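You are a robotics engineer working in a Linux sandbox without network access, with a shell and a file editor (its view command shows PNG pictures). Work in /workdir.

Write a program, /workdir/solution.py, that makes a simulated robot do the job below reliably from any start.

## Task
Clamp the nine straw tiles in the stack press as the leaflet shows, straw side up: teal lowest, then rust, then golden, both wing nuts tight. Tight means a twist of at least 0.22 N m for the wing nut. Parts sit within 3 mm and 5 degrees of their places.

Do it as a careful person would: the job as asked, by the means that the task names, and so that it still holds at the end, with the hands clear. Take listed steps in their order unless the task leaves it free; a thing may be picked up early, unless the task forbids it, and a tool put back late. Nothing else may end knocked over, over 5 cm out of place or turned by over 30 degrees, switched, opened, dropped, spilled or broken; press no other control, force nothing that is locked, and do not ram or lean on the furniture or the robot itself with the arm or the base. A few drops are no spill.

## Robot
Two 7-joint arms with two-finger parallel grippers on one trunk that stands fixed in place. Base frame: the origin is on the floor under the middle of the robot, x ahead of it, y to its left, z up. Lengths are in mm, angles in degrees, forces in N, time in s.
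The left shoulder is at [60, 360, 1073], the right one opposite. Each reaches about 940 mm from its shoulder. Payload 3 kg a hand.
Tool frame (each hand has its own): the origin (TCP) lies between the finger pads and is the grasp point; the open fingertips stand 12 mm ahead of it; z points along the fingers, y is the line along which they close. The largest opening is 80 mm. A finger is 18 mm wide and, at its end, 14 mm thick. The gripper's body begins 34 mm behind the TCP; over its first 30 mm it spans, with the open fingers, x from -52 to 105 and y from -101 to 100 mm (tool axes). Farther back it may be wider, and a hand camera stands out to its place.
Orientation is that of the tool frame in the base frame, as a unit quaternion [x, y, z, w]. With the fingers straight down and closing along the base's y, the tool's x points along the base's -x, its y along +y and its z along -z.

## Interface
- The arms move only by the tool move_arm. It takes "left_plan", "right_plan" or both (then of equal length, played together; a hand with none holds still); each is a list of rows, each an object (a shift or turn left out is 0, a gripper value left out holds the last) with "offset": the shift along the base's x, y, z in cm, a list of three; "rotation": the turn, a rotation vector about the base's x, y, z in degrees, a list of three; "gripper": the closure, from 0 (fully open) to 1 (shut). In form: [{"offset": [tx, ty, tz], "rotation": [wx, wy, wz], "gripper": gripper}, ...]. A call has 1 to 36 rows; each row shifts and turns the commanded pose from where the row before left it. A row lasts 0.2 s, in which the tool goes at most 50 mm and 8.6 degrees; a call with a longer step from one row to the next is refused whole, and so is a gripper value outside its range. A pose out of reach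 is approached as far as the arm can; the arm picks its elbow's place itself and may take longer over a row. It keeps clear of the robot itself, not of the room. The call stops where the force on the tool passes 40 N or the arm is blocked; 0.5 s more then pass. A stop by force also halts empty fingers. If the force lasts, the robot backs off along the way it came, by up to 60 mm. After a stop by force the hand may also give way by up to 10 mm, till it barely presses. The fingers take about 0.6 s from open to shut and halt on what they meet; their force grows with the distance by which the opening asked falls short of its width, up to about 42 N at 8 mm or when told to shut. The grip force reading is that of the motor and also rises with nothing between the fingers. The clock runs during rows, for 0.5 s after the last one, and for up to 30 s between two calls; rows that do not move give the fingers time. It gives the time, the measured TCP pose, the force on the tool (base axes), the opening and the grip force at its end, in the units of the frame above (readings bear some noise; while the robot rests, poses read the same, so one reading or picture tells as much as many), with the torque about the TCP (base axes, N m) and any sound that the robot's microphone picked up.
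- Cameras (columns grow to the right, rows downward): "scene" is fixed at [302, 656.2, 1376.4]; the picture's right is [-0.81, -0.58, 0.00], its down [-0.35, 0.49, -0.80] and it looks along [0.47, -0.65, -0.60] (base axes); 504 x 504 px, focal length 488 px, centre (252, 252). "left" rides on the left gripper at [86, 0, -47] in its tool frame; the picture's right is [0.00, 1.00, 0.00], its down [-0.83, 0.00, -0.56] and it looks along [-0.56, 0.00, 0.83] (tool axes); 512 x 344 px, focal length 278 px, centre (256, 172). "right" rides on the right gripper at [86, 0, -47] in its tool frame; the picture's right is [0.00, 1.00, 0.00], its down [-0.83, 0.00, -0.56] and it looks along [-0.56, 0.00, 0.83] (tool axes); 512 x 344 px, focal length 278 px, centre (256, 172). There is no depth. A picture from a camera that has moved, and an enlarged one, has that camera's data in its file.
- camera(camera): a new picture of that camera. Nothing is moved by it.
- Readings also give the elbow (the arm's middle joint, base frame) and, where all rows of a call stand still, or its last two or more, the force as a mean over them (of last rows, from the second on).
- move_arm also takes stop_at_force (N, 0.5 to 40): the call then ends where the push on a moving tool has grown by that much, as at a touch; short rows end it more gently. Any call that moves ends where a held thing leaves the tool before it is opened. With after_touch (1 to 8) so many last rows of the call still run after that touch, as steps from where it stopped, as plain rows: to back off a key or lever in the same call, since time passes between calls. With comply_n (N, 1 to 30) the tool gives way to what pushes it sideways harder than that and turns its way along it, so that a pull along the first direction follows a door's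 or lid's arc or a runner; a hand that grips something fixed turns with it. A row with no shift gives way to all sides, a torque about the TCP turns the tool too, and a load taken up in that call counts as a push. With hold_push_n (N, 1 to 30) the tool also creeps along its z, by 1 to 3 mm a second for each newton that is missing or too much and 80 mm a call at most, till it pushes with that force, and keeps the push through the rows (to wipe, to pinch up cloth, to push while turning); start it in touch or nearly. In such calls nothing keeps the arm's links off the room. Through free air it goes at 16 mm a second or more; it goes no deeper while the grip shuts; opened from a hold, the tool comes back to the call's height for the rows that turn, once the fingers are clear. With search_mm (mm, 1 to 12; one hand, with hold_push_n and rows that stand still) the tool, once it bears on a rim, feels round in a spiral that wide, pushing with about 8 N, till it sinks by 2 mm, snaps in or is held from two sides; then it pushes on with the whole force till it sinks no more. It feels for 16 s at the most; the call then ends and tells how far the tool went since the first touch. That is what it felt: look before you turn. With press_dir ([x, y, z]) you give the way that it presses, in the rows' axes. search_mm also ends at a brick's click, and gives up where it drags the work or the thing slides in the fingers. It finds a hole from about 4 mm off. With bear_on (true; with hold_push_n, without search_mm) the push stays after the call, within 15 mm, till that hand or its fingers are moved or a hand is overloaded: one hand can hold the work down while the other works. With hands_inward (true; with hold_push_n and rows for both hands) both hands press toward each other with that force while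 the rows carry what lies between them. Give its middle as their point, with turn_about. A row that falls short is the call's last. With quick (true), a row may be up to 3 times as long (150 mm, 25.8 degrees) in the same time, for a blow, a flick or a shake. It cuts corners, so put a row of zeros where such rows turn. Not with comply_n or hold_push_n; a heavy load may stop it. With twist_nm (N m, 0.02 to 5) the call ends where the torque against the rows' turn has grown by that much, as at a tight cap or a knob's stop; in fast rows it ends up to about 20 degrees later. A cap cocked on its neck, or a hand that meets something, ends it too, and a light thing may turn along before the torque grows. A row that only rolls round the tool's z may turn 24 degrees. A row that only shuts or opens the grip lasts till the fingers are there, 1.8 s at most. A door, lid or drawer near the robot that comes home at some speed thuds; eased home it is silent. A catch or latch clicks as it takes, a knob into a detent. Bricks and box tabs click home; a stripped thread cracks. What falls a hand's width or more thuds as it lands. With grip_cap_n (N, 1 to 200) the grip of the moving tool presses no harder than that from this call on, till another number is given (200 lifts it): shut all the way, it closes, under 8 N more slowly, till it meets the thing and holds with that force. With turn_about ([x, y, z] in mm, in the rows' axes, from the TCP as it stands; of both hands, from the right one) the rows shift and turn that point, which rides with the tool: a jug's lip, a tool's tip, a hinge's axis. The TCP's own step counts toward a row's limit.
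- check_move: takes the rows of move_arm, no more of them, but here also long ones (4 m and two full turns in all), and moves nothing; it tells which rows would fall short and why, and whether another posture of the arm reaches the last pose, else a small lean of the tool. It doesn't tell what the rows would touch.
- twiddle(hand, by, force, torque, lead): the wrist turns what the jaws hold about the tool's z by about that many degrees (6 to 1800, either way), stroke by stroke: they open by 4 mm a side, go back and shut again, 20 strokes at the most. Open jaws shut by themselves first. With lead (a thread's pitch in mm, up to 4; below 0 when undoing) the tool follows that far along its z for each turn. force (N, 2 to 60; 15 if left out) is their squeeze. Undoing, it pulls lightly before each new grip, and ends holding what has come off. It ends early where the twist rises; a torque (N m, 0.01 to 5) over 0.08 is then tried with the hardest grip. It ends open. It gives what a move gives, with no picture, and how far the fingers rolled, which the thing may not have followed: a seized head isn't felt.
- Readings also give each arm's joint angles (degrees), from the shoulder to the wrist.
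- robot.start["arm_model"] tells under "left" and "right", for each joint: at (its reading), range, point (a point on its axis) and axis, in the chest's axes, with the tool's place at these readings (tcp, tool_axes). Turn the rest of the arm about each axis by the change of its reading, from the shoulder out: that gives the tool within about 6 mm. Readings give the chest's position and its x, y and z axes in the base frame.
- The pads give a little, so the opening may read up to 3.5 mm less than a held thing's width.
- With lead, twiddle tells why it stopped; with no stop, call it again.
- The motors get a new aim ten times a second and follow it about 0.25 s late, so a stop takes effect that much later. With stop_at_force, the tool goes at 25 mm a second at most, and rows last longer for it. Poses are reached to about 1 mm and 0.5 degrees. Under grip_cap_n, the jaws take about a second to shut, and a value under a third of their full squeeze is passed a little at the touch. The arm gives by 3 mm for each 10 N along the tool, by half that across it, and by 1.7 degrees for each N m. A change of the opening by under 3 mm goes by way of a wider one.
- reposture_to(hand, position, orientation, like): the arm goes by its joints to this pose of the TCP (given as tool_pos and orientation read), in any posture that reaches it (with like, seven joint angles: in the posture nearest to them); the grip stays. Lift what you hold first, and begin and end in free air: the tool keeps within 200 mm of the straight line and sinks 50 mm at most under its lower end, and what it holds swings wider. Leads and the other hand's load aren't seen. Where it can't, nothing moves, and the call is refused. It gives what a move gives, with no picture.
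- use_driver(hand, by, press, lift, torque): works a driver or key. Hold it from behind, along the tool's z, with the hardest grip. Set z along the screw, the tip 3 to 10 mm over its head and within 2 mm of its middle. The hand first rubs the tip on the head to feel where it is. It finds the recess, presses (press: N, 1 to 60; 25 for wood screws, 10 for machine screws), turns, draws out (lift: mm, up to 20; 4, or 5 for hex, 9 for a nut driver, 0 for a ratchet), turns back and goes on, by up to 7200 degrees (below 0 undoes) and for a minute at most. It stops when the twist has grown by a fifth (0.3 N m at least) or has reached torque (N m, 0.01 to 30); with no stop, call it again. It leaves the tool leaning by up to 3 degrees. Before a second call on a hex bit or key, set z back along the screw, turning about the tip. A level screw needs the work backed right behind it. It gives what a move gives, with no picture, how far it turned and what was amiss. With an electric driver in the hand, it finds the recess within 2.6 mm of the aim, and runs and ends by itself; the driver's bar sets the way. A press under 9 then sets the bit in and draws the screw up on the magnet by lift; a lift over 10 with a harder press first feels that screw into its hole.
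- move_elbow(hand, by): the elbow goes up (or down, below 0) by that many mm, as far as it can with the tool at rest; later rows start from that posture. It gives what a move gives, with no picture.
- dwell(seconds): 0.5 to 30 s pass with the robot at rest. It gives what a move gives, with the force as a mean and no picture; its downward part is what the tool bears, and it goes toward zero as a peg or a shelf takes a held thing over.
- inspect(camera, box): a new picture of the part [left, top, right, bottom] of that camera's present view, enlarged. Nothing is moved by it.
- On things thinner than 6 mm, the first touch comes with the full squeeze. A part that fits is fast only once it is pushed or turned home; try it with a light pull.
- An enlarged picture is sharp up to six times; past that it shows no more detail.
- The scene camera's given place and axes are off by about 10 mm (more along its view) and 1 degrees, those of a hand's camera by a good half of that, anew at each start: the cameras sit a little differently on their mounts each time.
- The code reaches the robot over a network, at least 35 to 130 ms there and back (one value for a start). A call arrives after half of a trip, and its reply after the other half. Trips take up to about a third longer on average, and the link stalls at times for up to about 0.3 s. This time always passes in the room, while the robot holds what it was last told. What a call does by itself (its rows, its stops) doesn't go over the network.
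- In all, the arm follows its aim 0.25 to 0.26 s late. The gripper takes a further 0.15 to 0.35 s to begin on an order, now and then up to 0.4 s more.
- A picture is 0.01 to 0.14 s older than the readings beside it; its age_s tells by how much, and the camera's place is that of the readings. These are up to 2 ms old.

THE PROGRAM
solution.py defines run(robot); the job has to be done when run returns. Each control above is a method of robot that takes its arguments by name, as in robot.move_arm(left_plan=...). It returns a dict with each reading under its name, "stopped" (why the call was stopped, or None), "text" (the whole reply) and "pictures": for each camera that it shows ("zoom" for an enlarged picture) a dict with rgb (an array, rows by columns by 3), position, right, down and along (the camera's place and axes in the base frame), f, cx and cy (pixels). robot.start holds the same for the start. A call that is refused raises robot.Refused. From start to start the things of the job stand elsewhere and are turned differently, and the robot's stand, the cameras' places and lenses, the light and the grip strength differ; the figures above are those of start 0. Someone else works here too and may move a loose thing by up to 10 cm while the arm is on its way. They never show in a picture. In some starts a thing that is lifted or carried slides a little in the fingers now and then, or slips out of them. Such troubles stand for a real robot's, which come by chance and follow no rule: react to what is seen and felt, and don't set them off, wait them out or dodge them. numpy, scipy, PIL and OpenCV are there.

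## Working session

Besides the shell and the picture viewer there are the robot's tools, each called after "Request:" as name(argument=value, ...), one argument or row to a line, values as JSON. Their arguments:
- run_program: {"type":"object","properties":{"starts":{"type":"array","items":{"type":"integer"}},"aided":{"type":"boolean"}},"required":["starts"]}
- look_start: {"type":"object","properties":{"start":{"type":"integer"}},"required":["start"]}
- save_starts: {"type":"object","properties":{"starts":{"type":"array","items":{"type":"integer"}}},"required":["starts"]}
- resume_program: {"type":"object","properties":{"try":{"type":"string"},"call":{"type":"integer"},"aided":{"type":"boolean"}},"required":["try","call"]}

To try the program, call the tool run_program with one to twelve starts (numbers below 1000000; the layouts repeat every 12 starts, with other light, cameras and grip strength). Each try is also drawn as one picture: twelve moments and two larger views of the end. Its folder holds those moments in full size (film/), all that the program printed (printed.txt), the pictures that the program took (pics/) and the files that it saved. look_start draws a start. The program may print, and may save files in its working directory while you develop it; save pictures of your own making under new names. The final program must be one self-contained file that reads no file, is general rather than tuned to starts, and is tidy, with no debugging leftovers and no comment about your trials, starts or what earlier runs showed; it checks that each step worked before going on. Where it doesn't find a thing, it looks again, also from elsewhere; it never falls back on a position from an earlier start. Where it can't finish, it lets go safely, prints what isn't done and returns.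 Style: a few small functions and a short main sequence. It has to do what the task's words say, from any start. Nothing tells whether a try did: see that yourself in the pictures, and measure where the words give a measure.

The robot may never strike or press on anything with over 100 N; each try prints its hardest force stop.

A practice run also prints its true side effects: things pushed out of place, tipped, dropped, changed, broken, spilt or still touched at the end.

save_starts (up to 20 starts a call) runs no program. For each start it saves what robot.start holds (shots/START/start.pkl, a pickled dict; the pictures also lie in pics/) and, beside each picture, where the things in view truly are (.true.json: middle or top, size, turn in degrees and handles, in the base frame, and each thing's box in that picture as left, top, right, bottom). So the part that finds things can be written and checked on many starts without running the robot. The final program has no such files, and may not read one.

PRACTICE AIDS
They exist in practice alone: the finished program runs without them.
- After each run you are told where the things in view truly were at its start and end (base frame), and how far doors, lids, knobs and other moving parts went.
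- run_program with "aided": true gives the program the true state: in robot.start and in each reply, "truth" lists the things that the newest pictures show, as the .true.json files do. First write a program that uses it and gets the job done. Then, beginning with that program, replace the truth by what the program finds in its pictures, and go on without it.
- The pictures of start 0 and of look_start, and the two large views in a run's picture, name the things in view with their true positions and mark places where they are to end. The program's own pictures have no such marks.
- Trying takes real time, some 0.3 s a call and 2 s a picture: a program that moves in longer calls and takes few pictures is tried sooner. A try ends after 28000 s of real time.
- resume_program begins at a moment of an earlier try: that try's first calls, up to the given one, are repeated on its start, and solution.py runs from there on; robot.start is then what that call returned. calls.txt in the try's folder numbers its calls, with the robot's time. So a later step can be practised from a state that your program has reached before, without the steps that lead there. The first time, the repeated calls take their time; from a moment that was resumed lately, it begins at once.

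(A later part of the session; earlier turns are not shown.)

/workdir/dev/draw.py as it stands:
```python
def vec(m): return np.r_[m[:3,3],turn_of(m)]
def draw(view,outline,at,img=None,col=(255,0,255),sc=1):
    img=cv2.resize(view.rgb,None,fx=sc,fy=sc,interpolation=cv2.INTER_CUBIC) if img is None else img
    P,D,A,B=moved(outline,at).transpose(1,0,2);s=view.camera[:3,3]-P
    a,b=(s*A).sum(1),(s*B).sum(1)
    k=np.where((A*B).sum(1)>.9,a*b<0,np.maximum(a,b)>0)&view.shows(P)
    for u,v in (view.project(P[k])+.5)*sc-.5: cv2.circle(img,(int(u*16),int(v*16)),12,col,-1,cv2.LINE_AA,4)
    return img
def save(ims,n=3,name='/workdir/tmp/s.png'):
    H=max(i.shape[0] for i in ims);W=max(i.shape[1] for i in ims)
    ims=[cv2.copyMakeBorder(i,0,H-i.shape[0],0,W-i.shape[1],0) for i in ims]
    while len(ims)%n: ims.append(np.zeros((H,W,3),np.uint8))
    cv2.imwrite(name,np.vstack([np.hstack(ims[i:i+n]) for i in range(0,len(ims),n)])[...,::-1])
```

```bash
cd /workdir; cat src/80_nuts.py src/90_main.py; cat dev/hooks.py
```

```text
# ---------------------------------------------------------------- the wing nuts

SNUG, TWISTS = 0.11, (0.2, 0.36, 0.36)  # N m; the last round tries that both nuts have stayed tight


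class Screwing:
    """The work on one stud's nut, in half turns. tool is the pose at which the next stroke begins."""

    def __init__(self, fitter, x):
        self.fitter, self.x, self.tool = fitter, x, None
        self.hand = fitter.nearer_hand(fitter.base @ pose(x))

    def start(self):
        """Set a nut on the stud and turn it on till it holds against a light pull."""
        fitter, hand = self.fitter, self.hand
        tip = pose(*apply(fitter.base, [self.x, 0, STUD_TIP]))
        tip = tip @ pose(rz=hand.middle_yaw(tip) + 110)
        carry = fitter.fetch(NUT, {(hand, number): Way(0, tip) for number in range(len(HUB_GRIPS))})
        place = inv(fitter.base) @ tip
        for _ in range(3):
            fitter.put(hand, place)
            hand.roll(-180, 12, hold_push_n=4)
            self.tool = hand.at @ inv(carry.grip.tool) @ pose(rz=180) @ HUB_GRIPS[-1].tool
            hand.move(pose(z=3) @ hand.at, 1)
            if hand.force[2] < -1.5:
                hand.move(pose(z=-0.8) @ hand.at)
                fitter.bench.stack.append(fitter.release(hand, 56))
                return
        raise Trouble("the wing nut does not catch the thread")

    def grip(self):
        hand = self.hand
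        hand.set_width(56)
        if gap(hand.at, self.tool)[0] > 10:
            self.fitter.go(hand, pose(z=25) @ self.tool)
        hand.settle(self.tool, 0.8)
        hand.set_width(0)
        if not 13 < hand.width < 22:
            raise Trouble("the wing nut was missed")

    def note(self):
        """Work out the next grip from where the hand has got to."""
        hand = self.hand
        turned = hand.stance(self.tool)[3] - hand.stance(hand.at)[3]
        back = 180 * (hand.stance(hand.at)[3] < hand.middle_yaw(hand.at) - 60)
        self.tool = pose(*0.06 * hand.force[:2], -PITCH * turned / 360) @ self.tool @ pose(rz=turned - back)

    def run_down(self, strokes, step):
        """Turn on by so many half turns, in rows of step degrees; tells whether the nut has come to bear."""
        hand, stop = self.hand, None
        for _ in range(strokes):
            if not stop:
                self.grip()
                stop = hand.roll(hand.middle_yaw(hand.at) - 90 - hand.stance(hand.at)[3], step, twist_nm=SNUG)
                self.note()
        self.leave()
        return bool(stop)

    def tighten(self, twist):
        """Turn on in small steps till the nut withstands this twist."""
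        hand = self.hand
        self.grip()
        for _ in range(200):
            hand.roll(-1.5, 1.5)
            if hand.moment[2] > twist and hand.twist() > twist:
                self.note()
                return self.leave()
            if hand.stance(hand.at)[3] < hand.middle_yaw(hand.at) - 120:
                self.note()
                self.grip()
        self.note()
        raise Trouble("the wing nut does not get tight")

    def leave(self):
        self.hand.set_width(56)
        self.hand.rise(HOVER)

    def is_down(self):
        nut = self.tool @ inv(HUB_GRIPS[-1].tool)
        return nut[2, 3] < TABLE + BAR_TOP + WASHER.size[2] + 3


# ---------------------------------------------------------------- the job

def layers():
    """The parts in the leaflet's order, each with its place: along the press and above the table."""
    z = BASE.size[2]
    for kind in (TEAL, CAUL, RUST, CAUL, GOLDEN, BAR, WASHER):
        for x in POCKETS if kind in TILES else STUDS if kind is WASHER else (0,):
            yield kind, x, z
        z += kind.size[2]


def persist(fitter, step, *arguments):
    """Do a step; after trouble, put things in order and try it again."""
    for attempt in range(8):
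        try:
            if attempt:
                fitter.recover()
            return step(*arguments)
        except (Trouble, fitter.left.robot.Refused) as trouble:
            last = trouble
    raise Trouble(last)


def clamp(fitter):
    """Screw both nuts down evenly, so that the bar stays level, and tighten them in turn."""
    nuts = [Screwing(fitter, x) for x in STUDS]
    for nut in nuts:
        persist(fitter, nut.start)
        persist(fitter, nut.run_down, 8, 10)
    for _ in range(6):
        if all([persist(fitter, nut.run_down, 1, 6) for nut in nuts]):
            break
    for twist, nut in product(TWISTS, nuts):
        persist(fitter, nut.tighten, twist)
    if not all(nut.is_down() for nut in nuts):
        raise Trouble("a wing nut has got tight above its seat")


def run(robot):
    fitter = Fitter(robot)
    try:
        for hand in fitter.hands:
            persist(fitter, fitter.calibrate, hand)
        for layer in layers():
            persist(fitter, fitter.add, *layer)
        clamp(fitter)
        print("The nine tiles are in the press, and both wing nuts are tight.")
    except Trouble as trouble:
        stacked = [thing.kind for thing in fitter.bench.stack]
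        left_over = [f"{count - stacked.count(kind)} x {kind.name}" for kind, count in LOOSE.items()
                     if stacked.count(kind) < count]
        print(f"Not done: {trouble}. The press is not clamped. Parts not on it: {', '.join(left_over) or 'none'}.")
    fitter.let_go()


# ---- dev hooks
import pickle, time, sys, os
exec(open('/workdir/dev/draw.py').read())
np.set_printoptions(precision=1, suppress=True, linewidth=200)
DEV = dict(n=0, clock=0.0, log=open('dev.txt', 'w', buffering=1))
def log(*a, echo=False):
    print('%6.1f' % DEV['clock'], *a, file=DEV['log'])
    if echo: print('%6.1f' % DEV['clock'], *a)
def caller(skip=('play', 'move', 'settle', 'travel', 'go', 'rise', 'roll', 'bear_down', '_play', '_fit', 'wrapped', 'set_width', '<listcomp>', '<genexpr>')):
    f = sys._getframe(2); last = ''
    while f.f_code.co_name in skip: last = f.f_code.co_name; f = f.f_back
    return f.f_code.co_name + '.' + last
_note0, _play0, _fit0 = Hand.note, Hand.play, fit
def _note(self, reply):
    DEV['clock'] = reply.get('clock', DEV['clock']); self.reply = reply
    t = reply.get('text', '').lower()
    for w in ('crack', 'thud', 'click', 'sound', 'heard'):
        if w in t and DEV['clock'] > 0: log('SOUND', t[max(0, t.index(w) - 40):t.index(w) + 60].replace('\n', ' ')); break
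    return _note0(self, reply)
def _play(self, rows, **o):
    t0 = time.time()
    stop = _play0(self, rows, **o)
    if time.time() - t0 > 15: log('SLOW', round(time.time() - t0), caller())
    log(self.side[0], caller(), len(rows), o or '', self.stance(self.at), 'w', self.width, 'F', self.force, 'M', self.moment.round(2).tolist(), 'q', np.int32(self.reply[self.side+'_joint angles']), 'el', np.int32(self.reply[self.side+'_elbow']), (stop or '')[:150])
    if self.side == 'right': DEV['elbow'] = min(DEV.get('elbow', 0), self.reply['right_elbow'][1])
    return stop
def _fit(outline, guess, views, spread, reach, *a, **k):
    at, share = _fit0(outline, guess, views, spread, reach, *a, **k)
    who = caller()
    if not who.startswith('detect'):
        DEV['n'] += 1
        log('  fit', DEV['n'], who, 'change', vec(inv(guess) @ at).round(2).tolist(), 'share %.2f' % share, 'at', vec(at))
        cv2.imwrite('fit%03d.jpg' % DEV['n'], draw(views[0], outline, at, sc=2)[..., ::-1], [1, 85])
        pickle.dump((outline, guess, [(v.rgb, v.f, v.centre, v.camera, v.blockers) for v in views], spread, reach, at, share, who), open('fit%03d.pkl' % DEV['n'], 'wb'))
    return at, share
Hand.note, Hand.play, fit = _note, _play, _fit
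def _trouble(self, *a):
    Exception.__init__(self, *a); DEV['troubles'] = DEV.get('troubles', 0) + 1; log('TROUBLE', str(a[0])[:150], echo=DEV['troubles'] < 7)
Trouble.__init__ = _trouble
def wrap(cls, name, before=None, after=None):
    f = getattr(cls, name)
    def wrapped(self, *a, **k):
        if before: before(self, *a)
        r = f(self, *a, **k)
        if after: after(self, r, *a)
        return r
    setattr(cls, name, wrapped)
wrap(Fitter, 'drag', lambda F, t: log('drag', t.kind.name, t.at[:2, 3]))
wrap(Fitter, 'take', lambda F, c: log('carry' if c.final else 'relay', c.thing.kind.name, c.hand.side, round(c.cost), c.hand.stance(c.start @ c.grip.tool), c.hand.stance(c.end @ c.grip.tool) if c.end is not None else ''))
wrap(Fitter, 'lower', None, lambda F, r, h, tool: log('short', h.load.kind.name, round((h.at @ h.load.at - tool @ h.load.at)[2, 3], 1), r))
def _step(F, k, x, z):
    save_state(F, 'state_%d_%d.pkl' % (z, x)); log('STEP', z, x)
wrap(Fitter, 'add', _step)
def save_state(F, name='state.pkl'):
    b = F.bench; T = lambda ts: [(t.kind.name, t.at) for t in ts]
    pickle.dump((T(b.stack), T(b.loose), b.clutter, b.leaflet, [(h.mount_error, T([h.load] if h.load else []), h.height_error) for h in F.hands]), open(name, 'wb'))
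def load_state(F, name):
    K = {k.name: k for k in (BASE, *LOOSE)}; T = lambda ts: [Thing(K[n], a) for n, a in ts]; b = F.bench
    s, l, b.clutter, b.leaflet, hs = pickle.load(open(name, 'rb')); b.stack, b.loose = T(s), T(l)
    for h, (e, ld, he) in zip(F.hands, hs): h.mount_error = e; h.load = (T(ld) or [None])[0]; h.height_error = he
wrap(Hand, 'feel_wall', None, lambda h, r, way: log('WALL', r))
wrap(Hand, 'twist', None, lambda h, r: log('TWIST', h.side, '%.2f' % r))
def truth_of(F, h, name, place):
    T = h.robot.camera(camera=h.side).get('truth', [])
    T = [t for t in T if name in t['name']]
    if not T: return None
    t = min(T, key=lambda t: norm(np.array(t['centre']) - place)); return np.array(t['centre']) - place, t['yaw'], t['tilt']
_match0 = match_nut
def match_nut(view, guess):
    r = _match0(view, guess); DEV['n'] += 1; log('  match', DEV['n'], r[0].name, vec(r[1]), '%.2f' % r[2])
    pickle.dump((None, guess, [(v.rgb, v.f, v.centre, v.camera, v.blockers) for v in [view]], 0, 0, r[1], r[2], 'match'), open('fit%03d.pkl' % DEV['n'], 'wb'))
    return r
wrap(Fitter, 'stand_up', lambda F, h: log('stand up'))
wrap(Fitter, 'put_right', lambda F, t: log('put right', t.kind.name, vec(t.at)))
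wrap(Screwing, 'leave', lambda S: log('NUT', S.hand.side, 'yaw %.0f' % (S.hand.stance(S.hand.at)[3] - S.hand.middle_yaw(S.hand.at)), 'level %.1f' % (S.tool[2, 3] - 755), 'w', S.hand.width))
def _fallen(b, views, kind):
    DEV['n'] += 1; log('FALLEN?', kind.name, DEV['n']); T = lambda ts: [(t.kind.name, t.at) for t in ts]
    pickle.dump((kind.name, [(v.rgb, v.f, v.centre, v.camera, v.blockers) for v in views], T(b.stack), T(b.loose), b.clutter, b.leaflet), open('fallen%03d.pkl' % DEV['n'], 'wb'))
wrap(Bench, 'find_fallen', _fallen)
class Overtime(Exception): pass
_note1 = Hand.note
def _note2(self, reply):
    if reply.get('clock', 0) > DEV.get('limit', 2700): raise Overtime
    return _note1(self, reply)
Hand.note = _note2
_run = run
def run(robot):
    try: DEV.get('main', _run)(robot)
    except Overtime: print('OVERTIME')
```

```bash
cd /workdir; cat src/10_geometry.py src/20_view.py src/30_edges.py src/40_parts.py
```

```text
"""Loads the stack press: teal tiles, caul, rust tiles, caul, golden tiles, bar, washers, wing nuts."""
from collections import namedtuple
from contextlib import suppress
from copy import copy
from itertools import islice, product

import cv2
import numpy as np
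from numpy.linalg import inv, norm
from scipy.ndimage import gaussian_filter1d
from scipy.optimize import least_squares
from scipy.spatial.transform import Rotation


class Trouble(Exception):
    """A step did not work."""


# ---------------------------------------------------------------- geometry

def pose(x=0.0, y=0.0, z=0.0, rx=0.0, ry=0.0, rz=0.0):
    """A 4 x 4 pose from a shift (mm) and a rotation vector (degrees)."""
    m = np.eye(4)
    m[:3, :3] = Rotation.from_rotvec([rx, ry, rz], degrees=True).as_matrix()
    m[:3, 3] = x, y, z
    return m


def hand_pose(x, y, z, yaw=0.0, lean=0.0, roll=0.0):
    """Fingers down; at yaw 0 the camera is on the robot's side, and lean tips the hand that way."""
    return pose(x, y, z, rz=yaw) @ pose(ry=180 - lean) @ pose(rx=roll)


def apply(m, points):
    return np.asarray(points, float) @ m[:3, :3].T + m[:3, 3]


def turn_of(m):
    return Rotation.from_matrix(m[:3, :3]).as_rotvec(degrees=True)


def yaw_of(m):
    return np.degrees(np.arctan2(m[1, 0], m[0, 0]))


def tilt_of(m):
    return np.degrees(np.arccos(np.clip(m[2, 2], -1, 1)))


def gap(a, b):
    """Distance (mm) and angle (degrees) between two poses."""
    return norm(a[:3, 3] - b[:3, 3]), norm(turn_of(inv(a) @ b))


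def level_grid(x_range, y_range, z, step):
    x, y = np.meshgrid(np.arange(*x_range, step), np.arange(*y_range, step))
    return np.dstack([x, y, np.full(x.shape, z)]).astype(float)


def hidden(eye, points, frame, box):
    """Which points are hidden from the eye by a box (two corners, in the given frame)."""
    eye, points = apply(inv(frame), eye), apply(inv(frame), points)
    hits = (np.array(box)[:, None] - eye) / (points.reshape(-1, 3) - eye + 1e-9)
    enter, leave = hits.min(0).max(-1), hits.max(0).min(-1)
    return ((enter < leave) & (enter < 1) & (leave > 0)).reshape(points.shape[:-1])


def corners_of(boxes):
    return np.array([corner for box in boxes for corner in product(*np.transpose(box))])


def distance_to(boxes, points):
    """The least distance between some boxes (two corners each) and some points."""
    boxes = np.array(boxes, float)
    beyond = np.maximum(np.maximum(boxes[:, :1] - points, points - boxes[:, 1:]), 0)
    return np.sqrt((beyond ** 2).sum(-1).min(initial=1e6))


# ---------------------------------------------------------------- pictures

class View:
    """A hand camera's picture, with the camera's pose and the boxes (frame, corners) that block its sight."""

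    def __init__(self, picture, blockers):
        self.rgb, self.f = picture["rgb"], picture["f"]
        self.shades = np.log(self.rgb.astype(np.float32) + 40)
        self.centre = np.array([picture["cx"], picture["cy"]]) - 0.5
        self.stated = np.eye(4)
        axes = np.column_stack([picture["right"], picture["down"], picture["along"]])
        self.stated[:3, :3] = Rotation.from_matrix(axes).as_matrix()
        self.stated[:3, 3] = picture["position"]
        self.camera, self.blockers = self.stated, blockers

    def project(self, points):
        q = apply(inv(self.camera), points)
        return q[..., :2] / np.maximum(q[..., 2:], 1.0) * self.f + self.centre

    def shows(self, points, margin=3):
        """Which points lie in the picture and are not behind a blocker."""
        uv = self.project(points)
        seen = ((uv > margin) & (uv < np.array(self.rgb.shape[1::-1]) - 1 - margin)).all(-1)
        for frame, box in self.blockers:
            seen[seen] = ~hidden(self.camera[:3, 3], points[seen], frame, box)
        return seen

    def past(self, things):
        """The same view, with these things in the way too."""
        view = copy(self)
        view.blockers = self.blockers + [(thing.at, box) for thing in things for box in thing.kind.boxes]
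        return view

    def from_above(self, grid):
        """The picture's colours at a grid of places, and where these can be seen."""
        uv = self.project(grid).astype(np.float32)
        return cv2.remap(self.rgb, uv[..., 0], uv[..., 1], cv2.INTER_CUBIC), self.shows(grid)


def find_mount_error(views, table_z):
    """The camera's offset on its mount: the one with which rays to the same features meet."""
    step = 0.6
    grid = level_grid((560, 1000), (-300, 300), table_z + 15, step)
    sift, found = cv2.SIFT_create(contrastThreshold=0.015), []
    for view in views:
        colours, seen = view.from_above(grid)
        seen = cv2.erode(seen.astype(np.uint8), np.ones((15, 15), np.uint8))
        keys, codes = sift.detectAndCompute(cv2.cvtColor(colours, cv2.COLOR_RGB2GRAY), seen)
        found.append((grid[0, 0] + [[(k.pt[0] - 0.25) * step, (k.pt[1] - 0.25) * step, 0] for k in keys], codes))
    pairs = []
    for i in range(len(views)):
        for j in range(i):
            for best, second in cv2.BFMatcher().knnMatch(found[i][1], found[j][1], k=2):
                a, b = found[i][0][best.queryIdx], found[j][0][best.trainIdx]
                if best.distance < 0.75 * second.distance and norm(a - b) < 40:
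                    pairs.append([(i, *apply(inv(views[i].camera), a)), (j, *apply(inv(views[j].camera), b))])
    pairs = np.array(pairs)
    stated = np.array([view.stated for view in views])[pairs[..., 0].astype(int)]

    def misses(error):
        cameras = stated @ pose(*error)
        rays = np.einsum("nkij,nkj->nki", cameras[..., :3, :3], pairs[..., 1:])
        across = np.cross(rays[:, 0], rays[:, 1])
        return ((cameras[:, 0, :3, 3] - cameras[:, 1, :3, 3]) * across).sum(1) / norm(across, axis=1)

    error = np.zeros(6)
    for scale in (2.0, 0.5, 0.2):
        error = least_squares(misses, error, loss="cauchy", f_scale=scale).x
    return pose(*error), int((abs(misses(error)) < 0.3).sum())


# ---------------------------------------------------------------- fitting outlines
# An outline is an array of edge samples: point, direction and the normals of the two faces that meet there.

def prism(corners, low, high, spacing=3.0, rims=(0, 1), uprights=True):
    """Edges of an upright prism over counter-clockwise corners; rims: 0 is the lower one, 1 the upper."""
    corners, rows = np.array(corners, float), []
    sides = np.roll(corners, -1, 0) - corners
    normals = sides[:, ::-1] * [1, -1] / norm(sides, axis=1, keepdims=True)
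    for k, (start, side, normal) in enumerate(zip(corners, sides, normals)):
        count = max(1, round(norm(side) / spacing))
        for place in start + np.outer((np.arange(count) + 0.5) / count, side):
            rows += [[(*place, (low, high)[rim]), (*side / norm(side), 0), (*normal, 0), (0, 0, 2 * rim - 1)]
                     for rim in rims]
        if uprights:
            rows += [[(*start, z), (0, 0, 1), (*normal, 0), (*normals[k - 1], 0)]
                     for z in np.arange(low + 2, high - 1, spacing)]
    return np.array(rows)


def rectangle(length, width, x=0.0):
    return np.array([(-1, -1), (1, -1), (1, 1), (-1, 1)]) * [length / 2, width / 2] + [x, 0]


def circle(diameter, x=0.0, count=24):
    angles = np.arange(count) * 2 * np.pi / count
    return np.column_stack([np.cos(angles), np.sin(angles)]) * diameter / 2 / np.cos(np.pi / count) + [x, 0]


def rim(corners, z, spacing=3.0):
    return prism(corners, z, z, spacing, rims=(1,), uprights=False)


def rounded_block(length, width, height, radius):
    """The level edges of a block, rounded off in facets of 20 degrees."""
    rings = []
    for angle in np.radians(range(-70, 71, 20)):
        inset = 2 * radius * (1 - np.cos(angle))
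        ring = rim(rectangle(length - inset, width - inset),
                   (height - radius if angle > 0 else radius) + radius * np.sin(angle))
        ring[:, 3], ring[:, 2] = (ring[:, 2] * np.cos(a) + [0, 0, np.sin(a)] for a in angle + np.radians([-10, 10]))
        rings.append(ring)
    return np.vstack(rings)


def moved(outline, m):
    outline = outline @ m[:3, :3].T
    outline[:, 0] += m[:3, 3]
    return outline


def edge_profiles(view, outline, at, reach):
    """Edge strength across the visible samples (out to reach, mm), and how a change of pose shifts each."""
    points, directions, face_a, face_b = moved(outline, at).transpose(1, 0, 2)
    sight = view.camera[:3, 3] - points
    facing = np.sort([(sight * face_a).sum(1), (sight * face_b).sum(1)], 0) / norm(sight, axis=1)
    rounded = (face_a * face_b).sum(1) > 0.9
    keep = np.where(rounded, facing.prod(0) < 0, facing[1] > 0.03) & view.shows(points)
    points, across = points[keep], np.cross(sight[keep], directions[keep])
    across /= norm(across, axis=1, keepdims=True)
    local = across @ at[:3, :3]
    shifts = np.hstack([local, np.radians(np.cross(outline[keep, 0], local))])
    if not keep.any():
        return np.zeros((0, STEPS.size)), shifts
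    line = points[:, None] + across[:, None] * (reach * STEPS)[:, None]
    colours = 0
    for along in (-0.7, 0, 0.7):
        uv = view.project(line + along * directions[keep][:, None]).astype(np.float32)
        colours += cv2.remap(view.shades, uv[..., 0], uv[..., 1], cv2.INTER_LINEAR, borderMode=cv2.BORDER_REPLICATE)
    pixel = np.median(norm(sight[keep], axis=1)) / view.f
    blur = max(0.6, 0.6 * pixel / (reach * (STEPS[1] - STEPS[0])))
    strength = norm(gaussian_filter1d(colours / 3, blur, axis=1, order=1, mode="nearest"), axis=2) * blur
    return strength / (strength.max(1, keepdims=True) + 0.02), shifts


STEPS = np.linspace(-1, 1, 41)


def fit(outline, guess, views, spread, reach):
    """Move the outline from its guess onto the pictures' edges.

    spread: how far off the guess may be, per axis of the part (mm, degrees); reach: the same for an edge (mm).
    Gives the pose and the share of samples that lie on an edge."""
    spread, change, share = np.array(spread, float), np.zeros(6), 0.0
    pixel = min(norm(view.camera[:3, 3] - guess[:3, 3]) / view.f for view in views)
    finest = max(1.2, 3 * pixel)
    trials = np.random.default_rng(0).uniform(-1, 1, (2500, 6)) * spread
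    for stage, span in enumerate([reach, max(finest, reach / 2), max(finest, reach / 4), finest, finest]):
        found = [edge_profiles(view, outline, guess @ pose(*change), span) for view in views]
        strength, shifts = (np.vstack(part) for part in zip(*found))
        if len(shifts) < 10:
            return guess, 0.0
        step, rows = np.zeros(6), np.arange(len(shifts))
        if stage < 2:
            tried = trials / 3 ** stage
            wide = np.pad(gaussian_filter1d(strength, 1.5, axis=1), ((0, 0), (1, 1)))
            cells = np.clip(np.rint(tried @ shifts.T / span * 20) + 21, 0, 42).astype(int)
            step = tried[wide[rows, cells].sum(1).argmax()]
        window = np.exp(-0.5 * ((STEPS - (shifts @ step)[:, None] / span) / (0.25 if stage < 2 else 0.5)) ** 2)
        peak = (strength * window)[:, 1:-1].argmax(1) + 1
        before, top, after = (strength[rows, peak + k] for k in (-1, 0, 1))
        nudge = np.clip((after - before) / np.maximum(2 * (2 * top - before - after), 1e-6), -1.5, 1.5)
        offsets = (STEPS[peak] + nudge / 20) * span
        for _ in range(6):
            misses = (offsets - shifts @ step) / (span / 6)
            weights = top ** 2 / (1 + misses ** 2) / (span / 3) ** 2
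            prior = 1 / spread ** 2
            step = np.linalg.solve(shifts.T * weights @ shifts + np.diag(prior),
                                   shifts.T * weights @ offsets - prior * change)
        change = change + step
        share = np.mean((abs(misses) < 2) & (top > 0.4))
    return guess @ pose(*change), share


# ---------------------------------------------------------------- the parts
# Each part's origin is the middle of its underside, with x along its length.

TABLE, BAR_TOP, STUD_TIP = 740, 94, 109  # above the floor; above the table
STUDS, POCKETS, BEAD, PITCH = (110, -110), (0, 60, -60), 2, 1.25
WING = [(8.5, 3), (17.5, 6), (20.8, 17.5), (18.8, 21.5), (13, 21.5), (6, 10.5)]

Grip = namedtuple("Grip", "cost tool span")  # tool: the tool's pose in the part's frame; span: between the fingers


def grips(span, tip_gap, offsets=(0,), leans=(0,), yaw=0):
    """Grips with the fingertips tip_gap above the part's underside, at these offsets along it."""
    return [Grip(abs(lean) / 5 + abs(offset - np.mean(offsets)) / 5,
                 hand_pose(offset, 0, tip_gap + 9 * abs(np.sin(np.radians(lean))), yaw, lean) @ pose(z=-12), span)
            for offset, lean in product(offsets, leans)]


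class Kind:
    """size: length, width, height; turns: its symmetry about z; tints: see TINTS."""

    def __init__(self, name, size, outline, tints, turns, grips=(), footprint=None):
        self.name, self.size, self.outline = name, np.array(size), outline
        self.tints, self.turns, self.grips = tints, turns, grips
        self.footprint = rectangle(*size[:2]) if footprint is None else np.array(footprint)
        self.boxes = [np.array([(-0.5, -0.5, 0), (0.5, 0.5, 1)]) * size]
        shares = np.linspace(0, 1, int(size[1] / 8) + 2)
        border = rim(self.footprint, size[2], 4)[:, 0]
        self.surface = np.vstack([border * [1, share, 1] for share in shares])


class Thing:
    def __init__(self, kind, at):
        self.kind, self.at = kind, at

    def corners(self):
        return apply(self.at, np.pad(self.kind.footprint, ((0, 0), (0, 1))))

    def lies_flat(self):
        return self.at[2, 3] < TABLE + 3 and tilt_of(self.at) < 3

    def covers(self, points, margin):
        return (abs(apply(inv(self.at), points)[..., :2]) < self.kind.size[:2] / 2 + margin).all(-1)


def beads(z):
    return np.vstack([rim(rectangle(179, 56), z + BEAD)]
                     + [rim(rectangle(49.6, 49.6, x)[::-1], z + BEAD) for x in POCKETS])


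def plank(height):
    return np.vstack([prism(rectangle(254, 56), 0, height)]
                     + [rim(circle(9.7, x)[::-1], height) for x in STUDS])


def caul():
    edges = plank(12)
    return np.vstack([edges[(abs(edges[:, 0, 0]) > 90) | (edges[:, 0, 2] < 12)], beads(12)])


def ring(diameter, bore, height):
    return np.vstack([prism(circle(diameter, count=36), 0, height), rim(circle(bore)[::-1], height)])


def wings():
    wing = prism(WING, -2.2, 2.2, 1.5)
    wing = wing[(wing[:, 0, 0] > 9) & (abs(wing[:, 1, 2]) < 0.5)]
    return np.vstack([moved(wing, pose(rz=turn) @ pose(rx=90)) for turn in (0, 180)])


def tile(name, *tints):
    return Kind(name, (48, 48, 10), prism(rectangle(48, 48), 0, 10, spacing=2), (*tints, "glare"), 4,
                grips(48, 3.5, range(-15, 16, 5), range(-35, 26, 5)))


LEANS = range(-30, 21, 10)
PLANK_GRIPS = grips(56, 2, range(-80, -39, 10), LEANS)
BASE = Kind("base", (270, 90, 22), np.vstack([beads(22), rounded_block(270, 90, 22, 3)]
            + [prism(circle(8, x), 80, STUD_TIP - 2, rims=()) for x in STUDS]), ("grey", "brass"), 2)
BASE.boxes += [np.array([(x - 4, -4, 22), (x + 4, 4, STUD_TIP)]) for x in STUDS]
BASE.surface = np.vstack([BASE.surface] + [np.c_[circle(8, x, 8), [z] * 8]
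                                           for x in STUDS for z in range(STUD_TIP, 20, -5)])
CAUL = Kind("caul", (254, 56, 12), caul(), ("straw", "brass"), 2, PLANK_GRIPS)
for board in (BASE, CAUL):
    board.boxes.append(np.array([(-90, -28, 0), (90, 28, board.size[2] + BEAD)]))
BAR = Kind("pressure bar", (254, 56, 18), plank(18), ("walnut", "rust"), 2, PLANK_GRIPS)
TEAL, RUST = tile("teal tile", "teal"), tile("rust tile", "rust", "walnut")
GOLDEN = tile("golden tile", "straw", "brass")
HUB_GRIPS = grips(17, 3, yaw=22.5) + grips(17, 3, yaw=-22.5)
NUT = Kind("wing nut", (42, 17.6, 22), np.vstack([ring(17.6, 8.4, 10), wings()]), ("brass", "straw", "glare"), 2,
           HUB_GRIPS + grips(42, 6, leans=LEANS, yaw=90), [(-21, -3), (0, -10), (21, -3), (21, 3), (0, 10), (-21, 3)])
WASHER = Kind("washer", (24, 24, 8), ring(24, 9.3, 8), ("grey", "glare"), 12, grips(24, 1.5, leans=LEANS), circle(24))
PLANKS, TILES = (CAUL, BAR), (TEAL, RUST, GOLDEN)
LOOSE = {CAUL: 2, BAR: 1, TEAL: 3, RUST: 3, GOLDEN: 3, NUT: 2, WASHER: 2}  # how many there are of each

# A toppled nut has its wings towards +y, and is gripped over their tips.
TOPPLED = Kind("toppled wing nut", (42, 24, 18), None, (), 1,
               [Grip(0, pose(y=4) @ grip.tool, 41) for grip in grips(41, 0.5, leans=[10], yaw=-90)])
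NEARLY_UPRIGHT = pose(y=-11, z=10, rx=-95)
NUT_SOLIDS = [[(x, y, z - 11) for x, y in circle(17.6) for z in (0, 10)],
              *([(side * x, y, z - 11) for x, z in WING for y in (-2.2, 2.2)] for side in (1, -1))]
NUT_RESTS = [(NUT, pose(z=11)), (TOPPLED, pose(z=7.5, rx=-122)),
             *((TOPPLED, pose(z=8.8, rx=-7) @ pose(ry=roll) @ pose(rx=-90)) for roll in (18, -18))]
```

```bash
cd /workdir; cat src/45_detect.py src/50_hand.py
```

```text
# ---------------------------------------------------------------- finding parts

# Surface tints: log(red / green) and log(blue / green), less those of the table.
TINTS = dict(table=(0, 0), shadow=(-0.35, -0.35), teal=(-0.65, 0.35), rust=(0.88, -0.44), straw=(0.44, -0.27),
             walnut=(0.65, -0.33), grey=(0.25, 0.24), brass=(0.46, -1.05))
STEP = 2
GRID = level_grid((530, 1130), (-600, 600), TABLE + 7, STEP)


def label_tints(view, grid):
    """A mask for each tint, as seen from above; and where the view shows anything."""
    def tint_of(colours):
        logs = np.log(colours + 8.0)
        return np.stack([logs[..., 0] - logs[..., 1], logs[..., 2] - logs[..., 1], logs[..., 1]], -1)

    pixels = tint_of(view.rgb[::4, ::4]).reshape(-1, 3)
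    green = pixels[(pixels[:, :2] < -0.07).all(1)]
    table = np.median(green[green[:, 2] >= np.median(green[:, 2])], 0) if len(green) else np.zeros(3)
    colours, seen = view.from_above(grid)
    tint = tint_of(colours) - table
    nearest = norm(tint[..., None, :2] - np.array(list(TINTS.values())), axis=-1).argmin(-1)
    masks = {name: seen & (nearest == k) for k, name in enumerate(TINTS)}
    masks["glare"] = masks["grey"] & (tint[..., 2] > 0.2)
    return masks, seen


def stencil(kind, yaw, step):
    """Masks of a part's footprint and of a band round it, each summing to one."""
    half = int((norm(kind.size[:2]) / 2 + 16) / step)
    body = np.zeros((2 * half + 1,) * 2, np.uint8)
    corners = kind.footprint @ pose(rz=yaw)[:2, :2].T / step + half
    cv2.fillConvexPoly(body, np.rint(corners * 16).astype(np.int32), 1, shift=4)
    distance = cv2.distanceTransform(1 - body, cv2.DIST_L2, 3) * step
    inside, band = np.float32(cv2.erode(body, None)), np.float32((distance > 6) & (distance < 14))
    return inside / inside.sum(), band / band.sum()


def likely_places(kind, filled, crowded):
    """Poses at which the part's footprint is filled with its own tints and has free table round it."""
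    every = 2 if kind.size[0] > 100 else 1
    grid, filled, crowded = (np.float32(layer[::every, ::every]) for layer in (GRID, filled, crowded))
    yaws = np.arange(0, 360 / kind.turns, 4 if every > 1 else 15)
    scores = np.array([cv2.filter2D(filled, -1, inside) - cv2.filter2D(crowded, -1, band)
                       for inside, band in (stencil(kind, yaw, every * STEP) for yaw in yaws)])
    best, turn = scores.max(0), scores.argmax(0)
    while best.max() > 0.55:
        cell = np.unravel_index(best.argmax(), best.shape)
        guess = Thing(kind, pose(*grid[cell][:2], TABLE, rz=yaws[turn[cell]]))
        best[guess.covers(grid, 10)] = 0
        yield guess.at


def blobs(mask):
    """The numbered blobs of a mask, without their thin parts, and each one's area (mm^2)."""
    solid = cv2.morphologyEx(np.uint8(mask), cv2.MORPH_OPEN, np.ones((5, 5)))
    _, labels, stats, _ = cv2.connectedComponentsWithStats(solid)
    return labels, np.r_[0, stats[1:, cv2.CC_STAT_AREA] * STEP ** 2]


def bulky(mask, seen):
    """The blobs that are too large for small parts, or run out of the view."""
    labels, areas = blobs(mask)
    large = areas > 9000
    large[labels[cv2.dilate(np.uint8(~seen), None, borderValue=1) > 0]] = True
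    return cv2.dilate(np.uint8(large[labels] & (labels > 0)), None, iterations=2) > 0


def explained(view, thing):
    return thing.covers(GRID, 4) | hidden(view.camera[:3, 3], GRID - [0, 0, 7], thing.at, thing.kind.boxes[0])


def detect(view, kinds):
    """The parts that lie flat on the table; and masks of anything else, of white and of all that is seen."""
    masks, seen = label_tints(view, GRID)
    other, things = seen & ~masks["table"] & ~masks["shadow"], []
    for kind in kinds:
        own = other & np.any([masks[name] for name in kind.tints], 0)
        if kind.size[0] < 100:
            own &= ~bulky(other, seen)
        filled = own * (1 - 0.3 * masks["glare"] * (kind is not WASHER))
        for guess in likely_places(kind, filled, 0.8 * other + 0.3 * ~seen):
            at, share = fit(kind.outline, guess, [view], (6, 6, 1, 0.1, 0.1, min(20, 800 / kind.size[0])), 9)
            thing = Thing(kind, at)
            if share > (0.35 if kind is NUT else 0.5) and view.shows(thing.corners()).all() and at[1, 3] < 480:
                things.append(thing)
                other &= ~explained(view, thing)
    return things, other, masks["glare"], seen


def match_nut(view, guess):
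    """How the nut near the guess rests, going by its silhouette: its kind, its pose and how well that matches."""
    x, y, z = guess[:3, 3]
    grid, eye = level_grid((x - 45, x + 45), (y - 45, y + 45), z + 8, 0.5), view.camera[:3, 3]
    masks, seen = label_tints(view, grid)
    _, labels = cv2.connectedComponents(np.uint8(masks["brass"] | masks["straw"]))
    blob = labels == np.bincount(labels[60:120, 60:120].ravel(), minlength=2)[1:].argmax() + 1

    def silhouette(at):
        mask = np.zeros(blob.shape, np.uint8)
        for solid in NUT_SOLIDS:
            rays = apply(at, solid) - eye
            cells = (eye + rays * (z + 8 - eye[2]) / rays[:, 2:] - grid[0, 0])[:, :2] / 0.5
            cv2.fillConvexPoly(mask, cv2.convexHull(np.int32(16 * cells)), 1, shift=4)
        return (mask > 0) & seen

    matches = [(NUT, guess, 0.0)]
    for (kind, rest), turn in product(NUT_RESTS, range(-90, 270, 4)):
        at = guess @ pose(rz=turn)
        shape = silhouette(at @ rest)
        if turn < 360 / kind.turns - 90 and blob.any() and shape.any():
            at = pose(*grid[blob].mean(0) - grid[shape].mean(0)) @ at
            shape = silhouette(at @ rest)
            matches.append((kind, at, (shape & blob).sum() / (shape | blob).sum()))
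    return max(matches, key=lambda match: match[2])


def leaflet_face(mask):
    """Points on the leaflet, which leans back from the straight front edge of its blob."""
    front = GRID[np.arange(len(mask)), mask.argmax(1)][mask.any(1)]
    if not len(front):
        return front

    def edge_at(yaw):
        local = apply(pose(rz=-yaw), front)
        return local[abs(local[:, 0] - np.percentile(local[:, 0], 10)) < 5]

    yaw = max(range(-40, 41), key=lambda yaw: len(edge_at(yaw)))
    (x, low, _), (_, high, _) = edge_at(yaw).min(0), edge_at(yaw).max(0)
    face = level_grid((x, x + 200), (low - 3, high + 6), TABLE, 4).reshape(-1, 3)
    face[:, 2] += np.minimum(2.2 * (face[:, 0] - x) + 4, 275)
    return apply(pose(rz=yaw), face)


class Bench:
    """What is known of the table: the stack (base first), the loose parts, the leaflet and the height of any clutter."""

    def __init__(self):
        self.stack, self.loose = [], []
        self.clutter, self.leaflet = np.zeros(GRID.shape[:2]), np.zeros(GRID.shape[:2], bool)

    def top(self):
        return max(thing.at[2, 3] + thing.kind.size[2] for thing in self.stack)

    def misses(self, kind):
        return sum(thing.kind is kind for thing in self.stack + self.loose) < LOOSE[kind]

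    def update(self, view):
        if len(self.stack) == 1:
            for base in detect(view, [BASE])[0]:
                if norm(base.at[:2, 3] - self.stack[0].at[:2, 3]) > 7:
                    self.start_stack(base.at)
        view = view.past(self.stack)
        things, other, white, seen = detect(view, LOOSE)
        for old in self.loose:
            replaced = any(new.covers(old.at[:3, 3], 5) for new in things)
            if not replaced and not seen[old.covers(GRID, 12)].all():
                things.append(old)
                other &= ~explained(view, old)
        self.loose = things
        labels, areas = blobs(other)
        paper = (areas > 9000) & (np.bincount(labels[white], minlength=len(areas)) * STEP ** 2 > 0.4 * areas)
        self.leaflet |= np.maximum.accumulate(paper[labels], axis=1)
        self.clutter[seen] = 55 * ((labels > 0) & (GRID[..., 0] > 570))[seen]

    def start_stack(self, at):
        self.stack = [Thing(BASE, pose(*at[:2, 3], TABLE, rz=yaw_of(at) % 180))]

    def find_fallen(self, views, kind):
        """Look for a part that has fallen onto others or onto the press."""
        views, tints, fits = [view.past(self.stack) for view in views], set(kind.tints) - {"glare"}, []
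        known = self.loose + [thing for thing in self.stack[1:] if tints & set(thing.kind.tints)]
        free = ~np.any([self.leaflet, GRID[..., 1] > 480, *(thing.covers(GRID, 6) for thing in known)], 0)
        on_press = free & self.stack[0].covers(GRID, 20)
        for view, (height, where) in product(views, [(6, free), (self.top() - TABLE, on_press)]):
            masks, _ = label_tints(view, GRID + [0, 0, height + kind.size[2] - 7])
            own = where & np.any([masks[name] for name in tints], 0)
            for guess in likely_places(kind, own, 0.3 * own):
                at, tip = pose(z=height) @ guess, 700 / kind.size[:2].clip(48)
                for scale in (1, 0.5):
                    at, share = fit(kind.outline, at, views, scale * np.array([6, 6, 8, *tip[::-1], tip[0]]), 10 * scale)
                fits.append((share, Thing(kind, at)))
        share, thing = max(fits, key=lambda found: found[0], default=(0, None))
        if share > 0.5:
            self.loose.append(thing)
            self.clutter[thing.covers(GRID, 70)] = self.clutter[thing.covers(GRID, 70)].clip(0, 10)
            self.clutter[thing.covers(GRID, 8)] = 0

    def past_others(self, view, thing):
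        return view.past([other for other in self.stack + self.loose if other is not thing])

    def measure_stack(self, view):
        """Move the stack, as one piece, to where the view shows it."""
        base, edges = self.stack[0], []
        for thing in self.stack:
            outline = moved(thing.kind.outline, thing.at)
            edges.append(outline[self.past_others(view, thing).shows(outline[:, 0])])
        at, share = fit(moved(np.vstack(edges), inv(base.at)), base.at, [view], (3, 3, 1, 0.02, 0.02, 0.5), 5)
        if share < 0.4:
            raise Trouble("the press is not where it was")
        change = pose(*at[:3, 3], rz=yaw_of(at)) @ inv(base.at)
        for thing in self.stack:
            thing.at = change @ thing.at

    def obstacles(self, but=None):
        """Points on everything that stands on the table."""
        clutter = np.dstack([GRID[..., :2], TABLE + self.clutter])[::3, ::3]
        clutter = clutter[((self.clutter > 0) & ~self.leaflet)[::3, ::3]]
        return np.vstack([clutter, leaflet_face(self.leaflet)]
                         + [apply(thing.at, thing.kind.surface) for thing in self.stack + self.loose if thing is not but])


# ---------------------------------------------------------------- the hands

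# The gripper behind its fingers, as boxes in the tool frame: body (two), lug, camera (two), its mount, wrist.
GRIPPER = [[(-24, -104, -50), (23, 104, -31)], [(-33, -104, -110), (33, 104, -50)],
           [(-55, -21, -110), (-24, 21, -40)], [(68, -17, -71), (109, 17, -53)], [(81, -17, -71), (103, 17, -44)],
           [(23, -25, -110), (109, 25, -71)], [(-60, -60, -260), (60, 60, -100)]]


def fingers(width):
    """Boxes round both fingers: their ends and their thicker roots."""
    right = np.array([[(-9, width / 2, -12), (9, width / 2 + 14, 12)],
                      [(-11, width / 2, -34), (11, width / 2 + 26, -12)]])
    return [*right, *np.sort(right * [1, -1, 1], axis=1)]


def clearance(at, boxes, points):
    """How far boxes that ride with the tool stay from the points, with the tool at this pose."""
    local = apply(inv(at), points)
    boxes = np.array(boxes, float)
    near = ((local > boxes.min((0, 1)) - 30) & (local < boxes.max((0, 1)) + 30)).all(1)
    return distance_to(boxes, local[near])


class Hand:
    """One arm with its gripper and camera. load is the held part, with its pose in the tool frame."""

    def __init__(self, robot, side):
        self.robot, self.side, self.sign = robot, side, {"left": 1, "right": -1}[side]
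        self.shoulder = np.add(robot.start["chest position"], robot.start["arm_model"][side]["point"][0])
        self.mount_error, self.height_error, self.load = np.eye(4), np.eye(4), None
        self.note(robot.start)

    def note(self, reply):
        self.at = self.height_error @ pose(*reply[f"{self.side}_tool_pos"])
        self.at[:3, :3] = Rotation.from_quat(reply[f"{self.side}_orientation"]).as_matrix()
        self.width = reply[f"{self.side}_width"]
        self.force = np.array(reply.get(f"{self.side}_mean force", reply[f"{self.side}_ft_force"]))
        self.moment, self.elbow = np.array(reply[f"{self.side}_moment"]), reply[f"{self.side}_elbow"]
        return reply["stopped"]

    def look(self):
        picture = self.robot.camera(camera=self.side)["pictures"][self.side]
        view = View(picture, [(self.at, box + [[-2], [2]]) for box in fingers(self.width + 2)])
        view.camera = self.height_error @ view.stated @ self.mount_error
        return view

    def middle_yaw(self, at):
        """The yaw at which the last joint is in the middle of its range."""
        x, y, _ = at[:3, 3] - self.shoulder
        return np.degrees(np.arctan2(y, x)) - 45 * self.sign

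    def stance(self, at):
        """The arguments of hand_pose for this pose, with the yaw that the wrist can take."""
        yaw, lean, roll = Rotation.from_matrix(at[:3, :3] * [-1, 1, -1]).as_euler("ZYX", degrees=True)
        middle = self.middle_yaw(at)
        return np.array([*at[:3, 3], (yaw - middle + 180) % 360 - 180 + middle, -lean, -roll])

    def wrist_bend(self, at):
        """The angle from the forearm down to the tool, in the arm's upright plane and with the elbow up."""
        outward = (at[:3, 3] - self.shoulder) * [1, 1, 0]
        plane = np.array([outward / norm(outward), (0, 0, 1)])
        along, wrist = plane @ at[:3, 2], plane @ (apply(at, [0, 0, -207]) - self.shoulder)
        wrist += 88 * along[::-1] * [1, -1] / norm(along)
        elbow = np.arccos(min(1, (393 ** 2 - 327 ** 2 + wrist @ wrist) / (2 * 393 * norm(wrist))))
        return np.degrees(np.arctan2(*wrist[::-1]) - elbow - np.arctan2(*along[::-1]))

    def spare_reach(self, at):
        """How much further the arm could stretch (mm); below 0 where it or its wrist cannot take the pose."""
        if abs(self.stance(at)[3] - self.middle_yaw(at)) > 150 or self.wrist_bend(at) < -10:
            return -1
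        x, y, z = apply(inv(at), self.shoulder)
        return 714 - np.hypot(np.hypot(x, y) - 88, z + 207)

    def play(self, rows, **options):
        """Run the rows; gives why they were stopped, if they were."""
        for first in range(0, len(rows), 36):
            stop = self.note(self.robot.move_arm(**{f"{self.side}_plan": rows[first:first + 36]}, **options))
            if stop:
                return stop
        return None

    def between(self, start, end, step=40):
        a, b = self.stance(start), self.stance(end)
        return np.linspace(a, b, 2 + int(max(norm((b - a)[:3]) / step, norm((b - a)[3:]) / 7)))

    def move(self, end, step=40, **options):
        return self.play(rows_through(self.between(self.at, end, step)), **options)

    def settle(self, end, tolerance=0.6, point=(0, 0, 0)):
        """Go to the pose and trim a point of the tool, as finely as the joints' steps allow; gives its miss (mm)."""
        for _ in range(6):
            miss = apply(end, point) - apply(self.at, point)
            if gap(self.at, end)[1] > 0.5 or norm(miss) > 20:
                stop = self.move(end, 25)
            elif norm(miss * [1, 1, 0.6]) > tolerance:
                stop = self.play([{"offset": (miss / 10).tolist()}, {}, {}])
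            else:
                break
            if stop:
                raise Trouble(f"the {self.side} hand was stopped ({stop})")
        return norm(apply(end, point) - apply(self.at, point))

    def rise(self, height):
        return self.move(pose(z=height) @ self.at, 15)

    def bear_down(self, force, path=(), rest=3, **options):
        """Press down lightly while following a level path (mm, from where the hand is)."""
        steps = np.diff([(0, 0), *path], axis=0) / 10
        rows = [{}] * rest + [{"offset": [x, y, 0]} for x, y in steps.tolist()] + [{}] * 2
        return self.play(rows, hold_push_n=force, press_dir=[0, 0, -1], **options)

    def feel_in(self):
        """Feel round till the held part sits in its pocket or on its stud; tells whether it does."""
        return "sank" in (self.bear_down(4, search_mm=4) or "")

    def feel_wall(self, way):
        """Slide the held tile in this level direction till it meets its pocket's wall; tells whether it does."""
        for _ in range(5):
            self.bear_down(4, [1.5 * way], rest=0)
            if self.force[:2] @ way < -5:
                self.bear_down(4, [-2 * way], rest=0)
                return True
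        self.bear_down(4, [-3.75 * way, -7.5 * way], rest=0)
        return False

    def seat(self):
        """Stir the held tile till it sits in its pocket, against the walls at its lowest edges; tells whether it does."""
        ways = [axis[:2] * (1 if axis[2] < 0 else -1) for axis in (self.at @ self.load.at)[:3, :2].T]
        for width in (3.6, 5, 6.4):
            self.bear_down(4, [*circle(width - 1.2, count=9), *circle(width, count=11), (0, 0)], rest=7)
            if all(self.feel_wall(way) or self.feel_wall(-way) for way in ways):
                return True
        return False

    def wriggle_down(self):
        """Sink by a centimetre in small circles and swings, then give way to what pushes from the side."""
        force, moment, count = self.force, self.moment, np.arange(34)
        swell = np.minimum(1, np.minimum(count, count[::-1]) / 3)
        path = np.zeros((len(count), 6))
        path[:, :4] = np.c_[1.5 * swell * np.cos(count * np.pi / 4), 1.5 * swell * np.sin(count * np.pi / 4),
                            -count / 3, 0.7 * swell * np.sin(count * np.pi / 3)]
        if not self.play(rows_through(self.stance(self.at) + path), stop_at_force=15):
            x, y, _ = np.clip(0.04 * (self.force - force), -0.2, 0.2).tolist()
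            turn = float(np.clip(2.5 * (self.moment - moment)[2], -1, 1))
            self.play([{"offset": [x, y, 0], "rotation": [0, 0, turn]}, {}, {}])

    def roll(self, angle, step, **options):
        """Turn about the upright by this many degrees, in rows of about step degrees."""
        count = int(np.ceil(abs(angle) / step))
        return self.play([{"rotation": [0, 0, angle / count]}] * count + [{}] * 2, **options)

    def drawn_in(self, stance):
        """The stance, brought as much nearer to the shoulder as its reach asks."""
        inward = np.r_[self.shoulder[:2] - stance[:2], 0, 0, 0, 0]
        return stance + inward / norm(inward) * 1.2 * max(0, -self.spare_reach(hand_pose(*stance)))

    def travel(self, end, obstacles):
        """Go up as far as is needed to clear the obstacles, across, and down to the pose."""
        if self.elbow[1] * self.sign > 410:
            self.note(self.robot.move_elbow(hand=self.side, by=100))
        boxes = GRIPPER + fingers(self.width)
        if self.load:
            corners = apply(self.load.at, corners_of(self.load.kind.boxes))
            boxes.append([corners.min(0), corners.max(0)])
        line = self.between(self.at, end, 30)
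        for height in np.arange(TABLE + 50, 1150, 10):
            path = np.array([self.drawn_in(np.r_[x, y, max(z, height), turn]) for x, y, z, *turn in line])
            if all(clearance(hand_pose(*stance), boxes, obstacles) > 18 for stance in path):
                break
        stop = self.play(rows_through(self.between(self.at, hand_pose(*path[0]))) + rows_through(path))
        if stop or gap(self.at, hand_pose(*path[-1]))[0] > 10 or self.settle(end, 2) > 6:
            raise Trouble(f"the {self.side} hand did not get where it should ({stop})")

    def set_width(self, width):
        return self.play([{"gripper": float(np.clip(1 - width / 80, 0, 1))}] + [{}] * 3)

    def twist(self):
        """The torque about the upright, as a mean of several readings."""
        readings = []
        for _ in range(4):
            self.play([{}])
            readings.append(self.moment[2])
        return np.mean(readings)


def rows_through(stances):
    """Rows from stance to stance, and a rest at the end."""
    poses = [hand_pose(*stance) for stance in stances]
    return [{"offset": ((b - a)[:3, 3] / 10).tolist(), "rotation": turn_of(b @ inv(a)).tolist()}
            for a, b in zip(poses, poses[1:])] + [{}] * 2
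```

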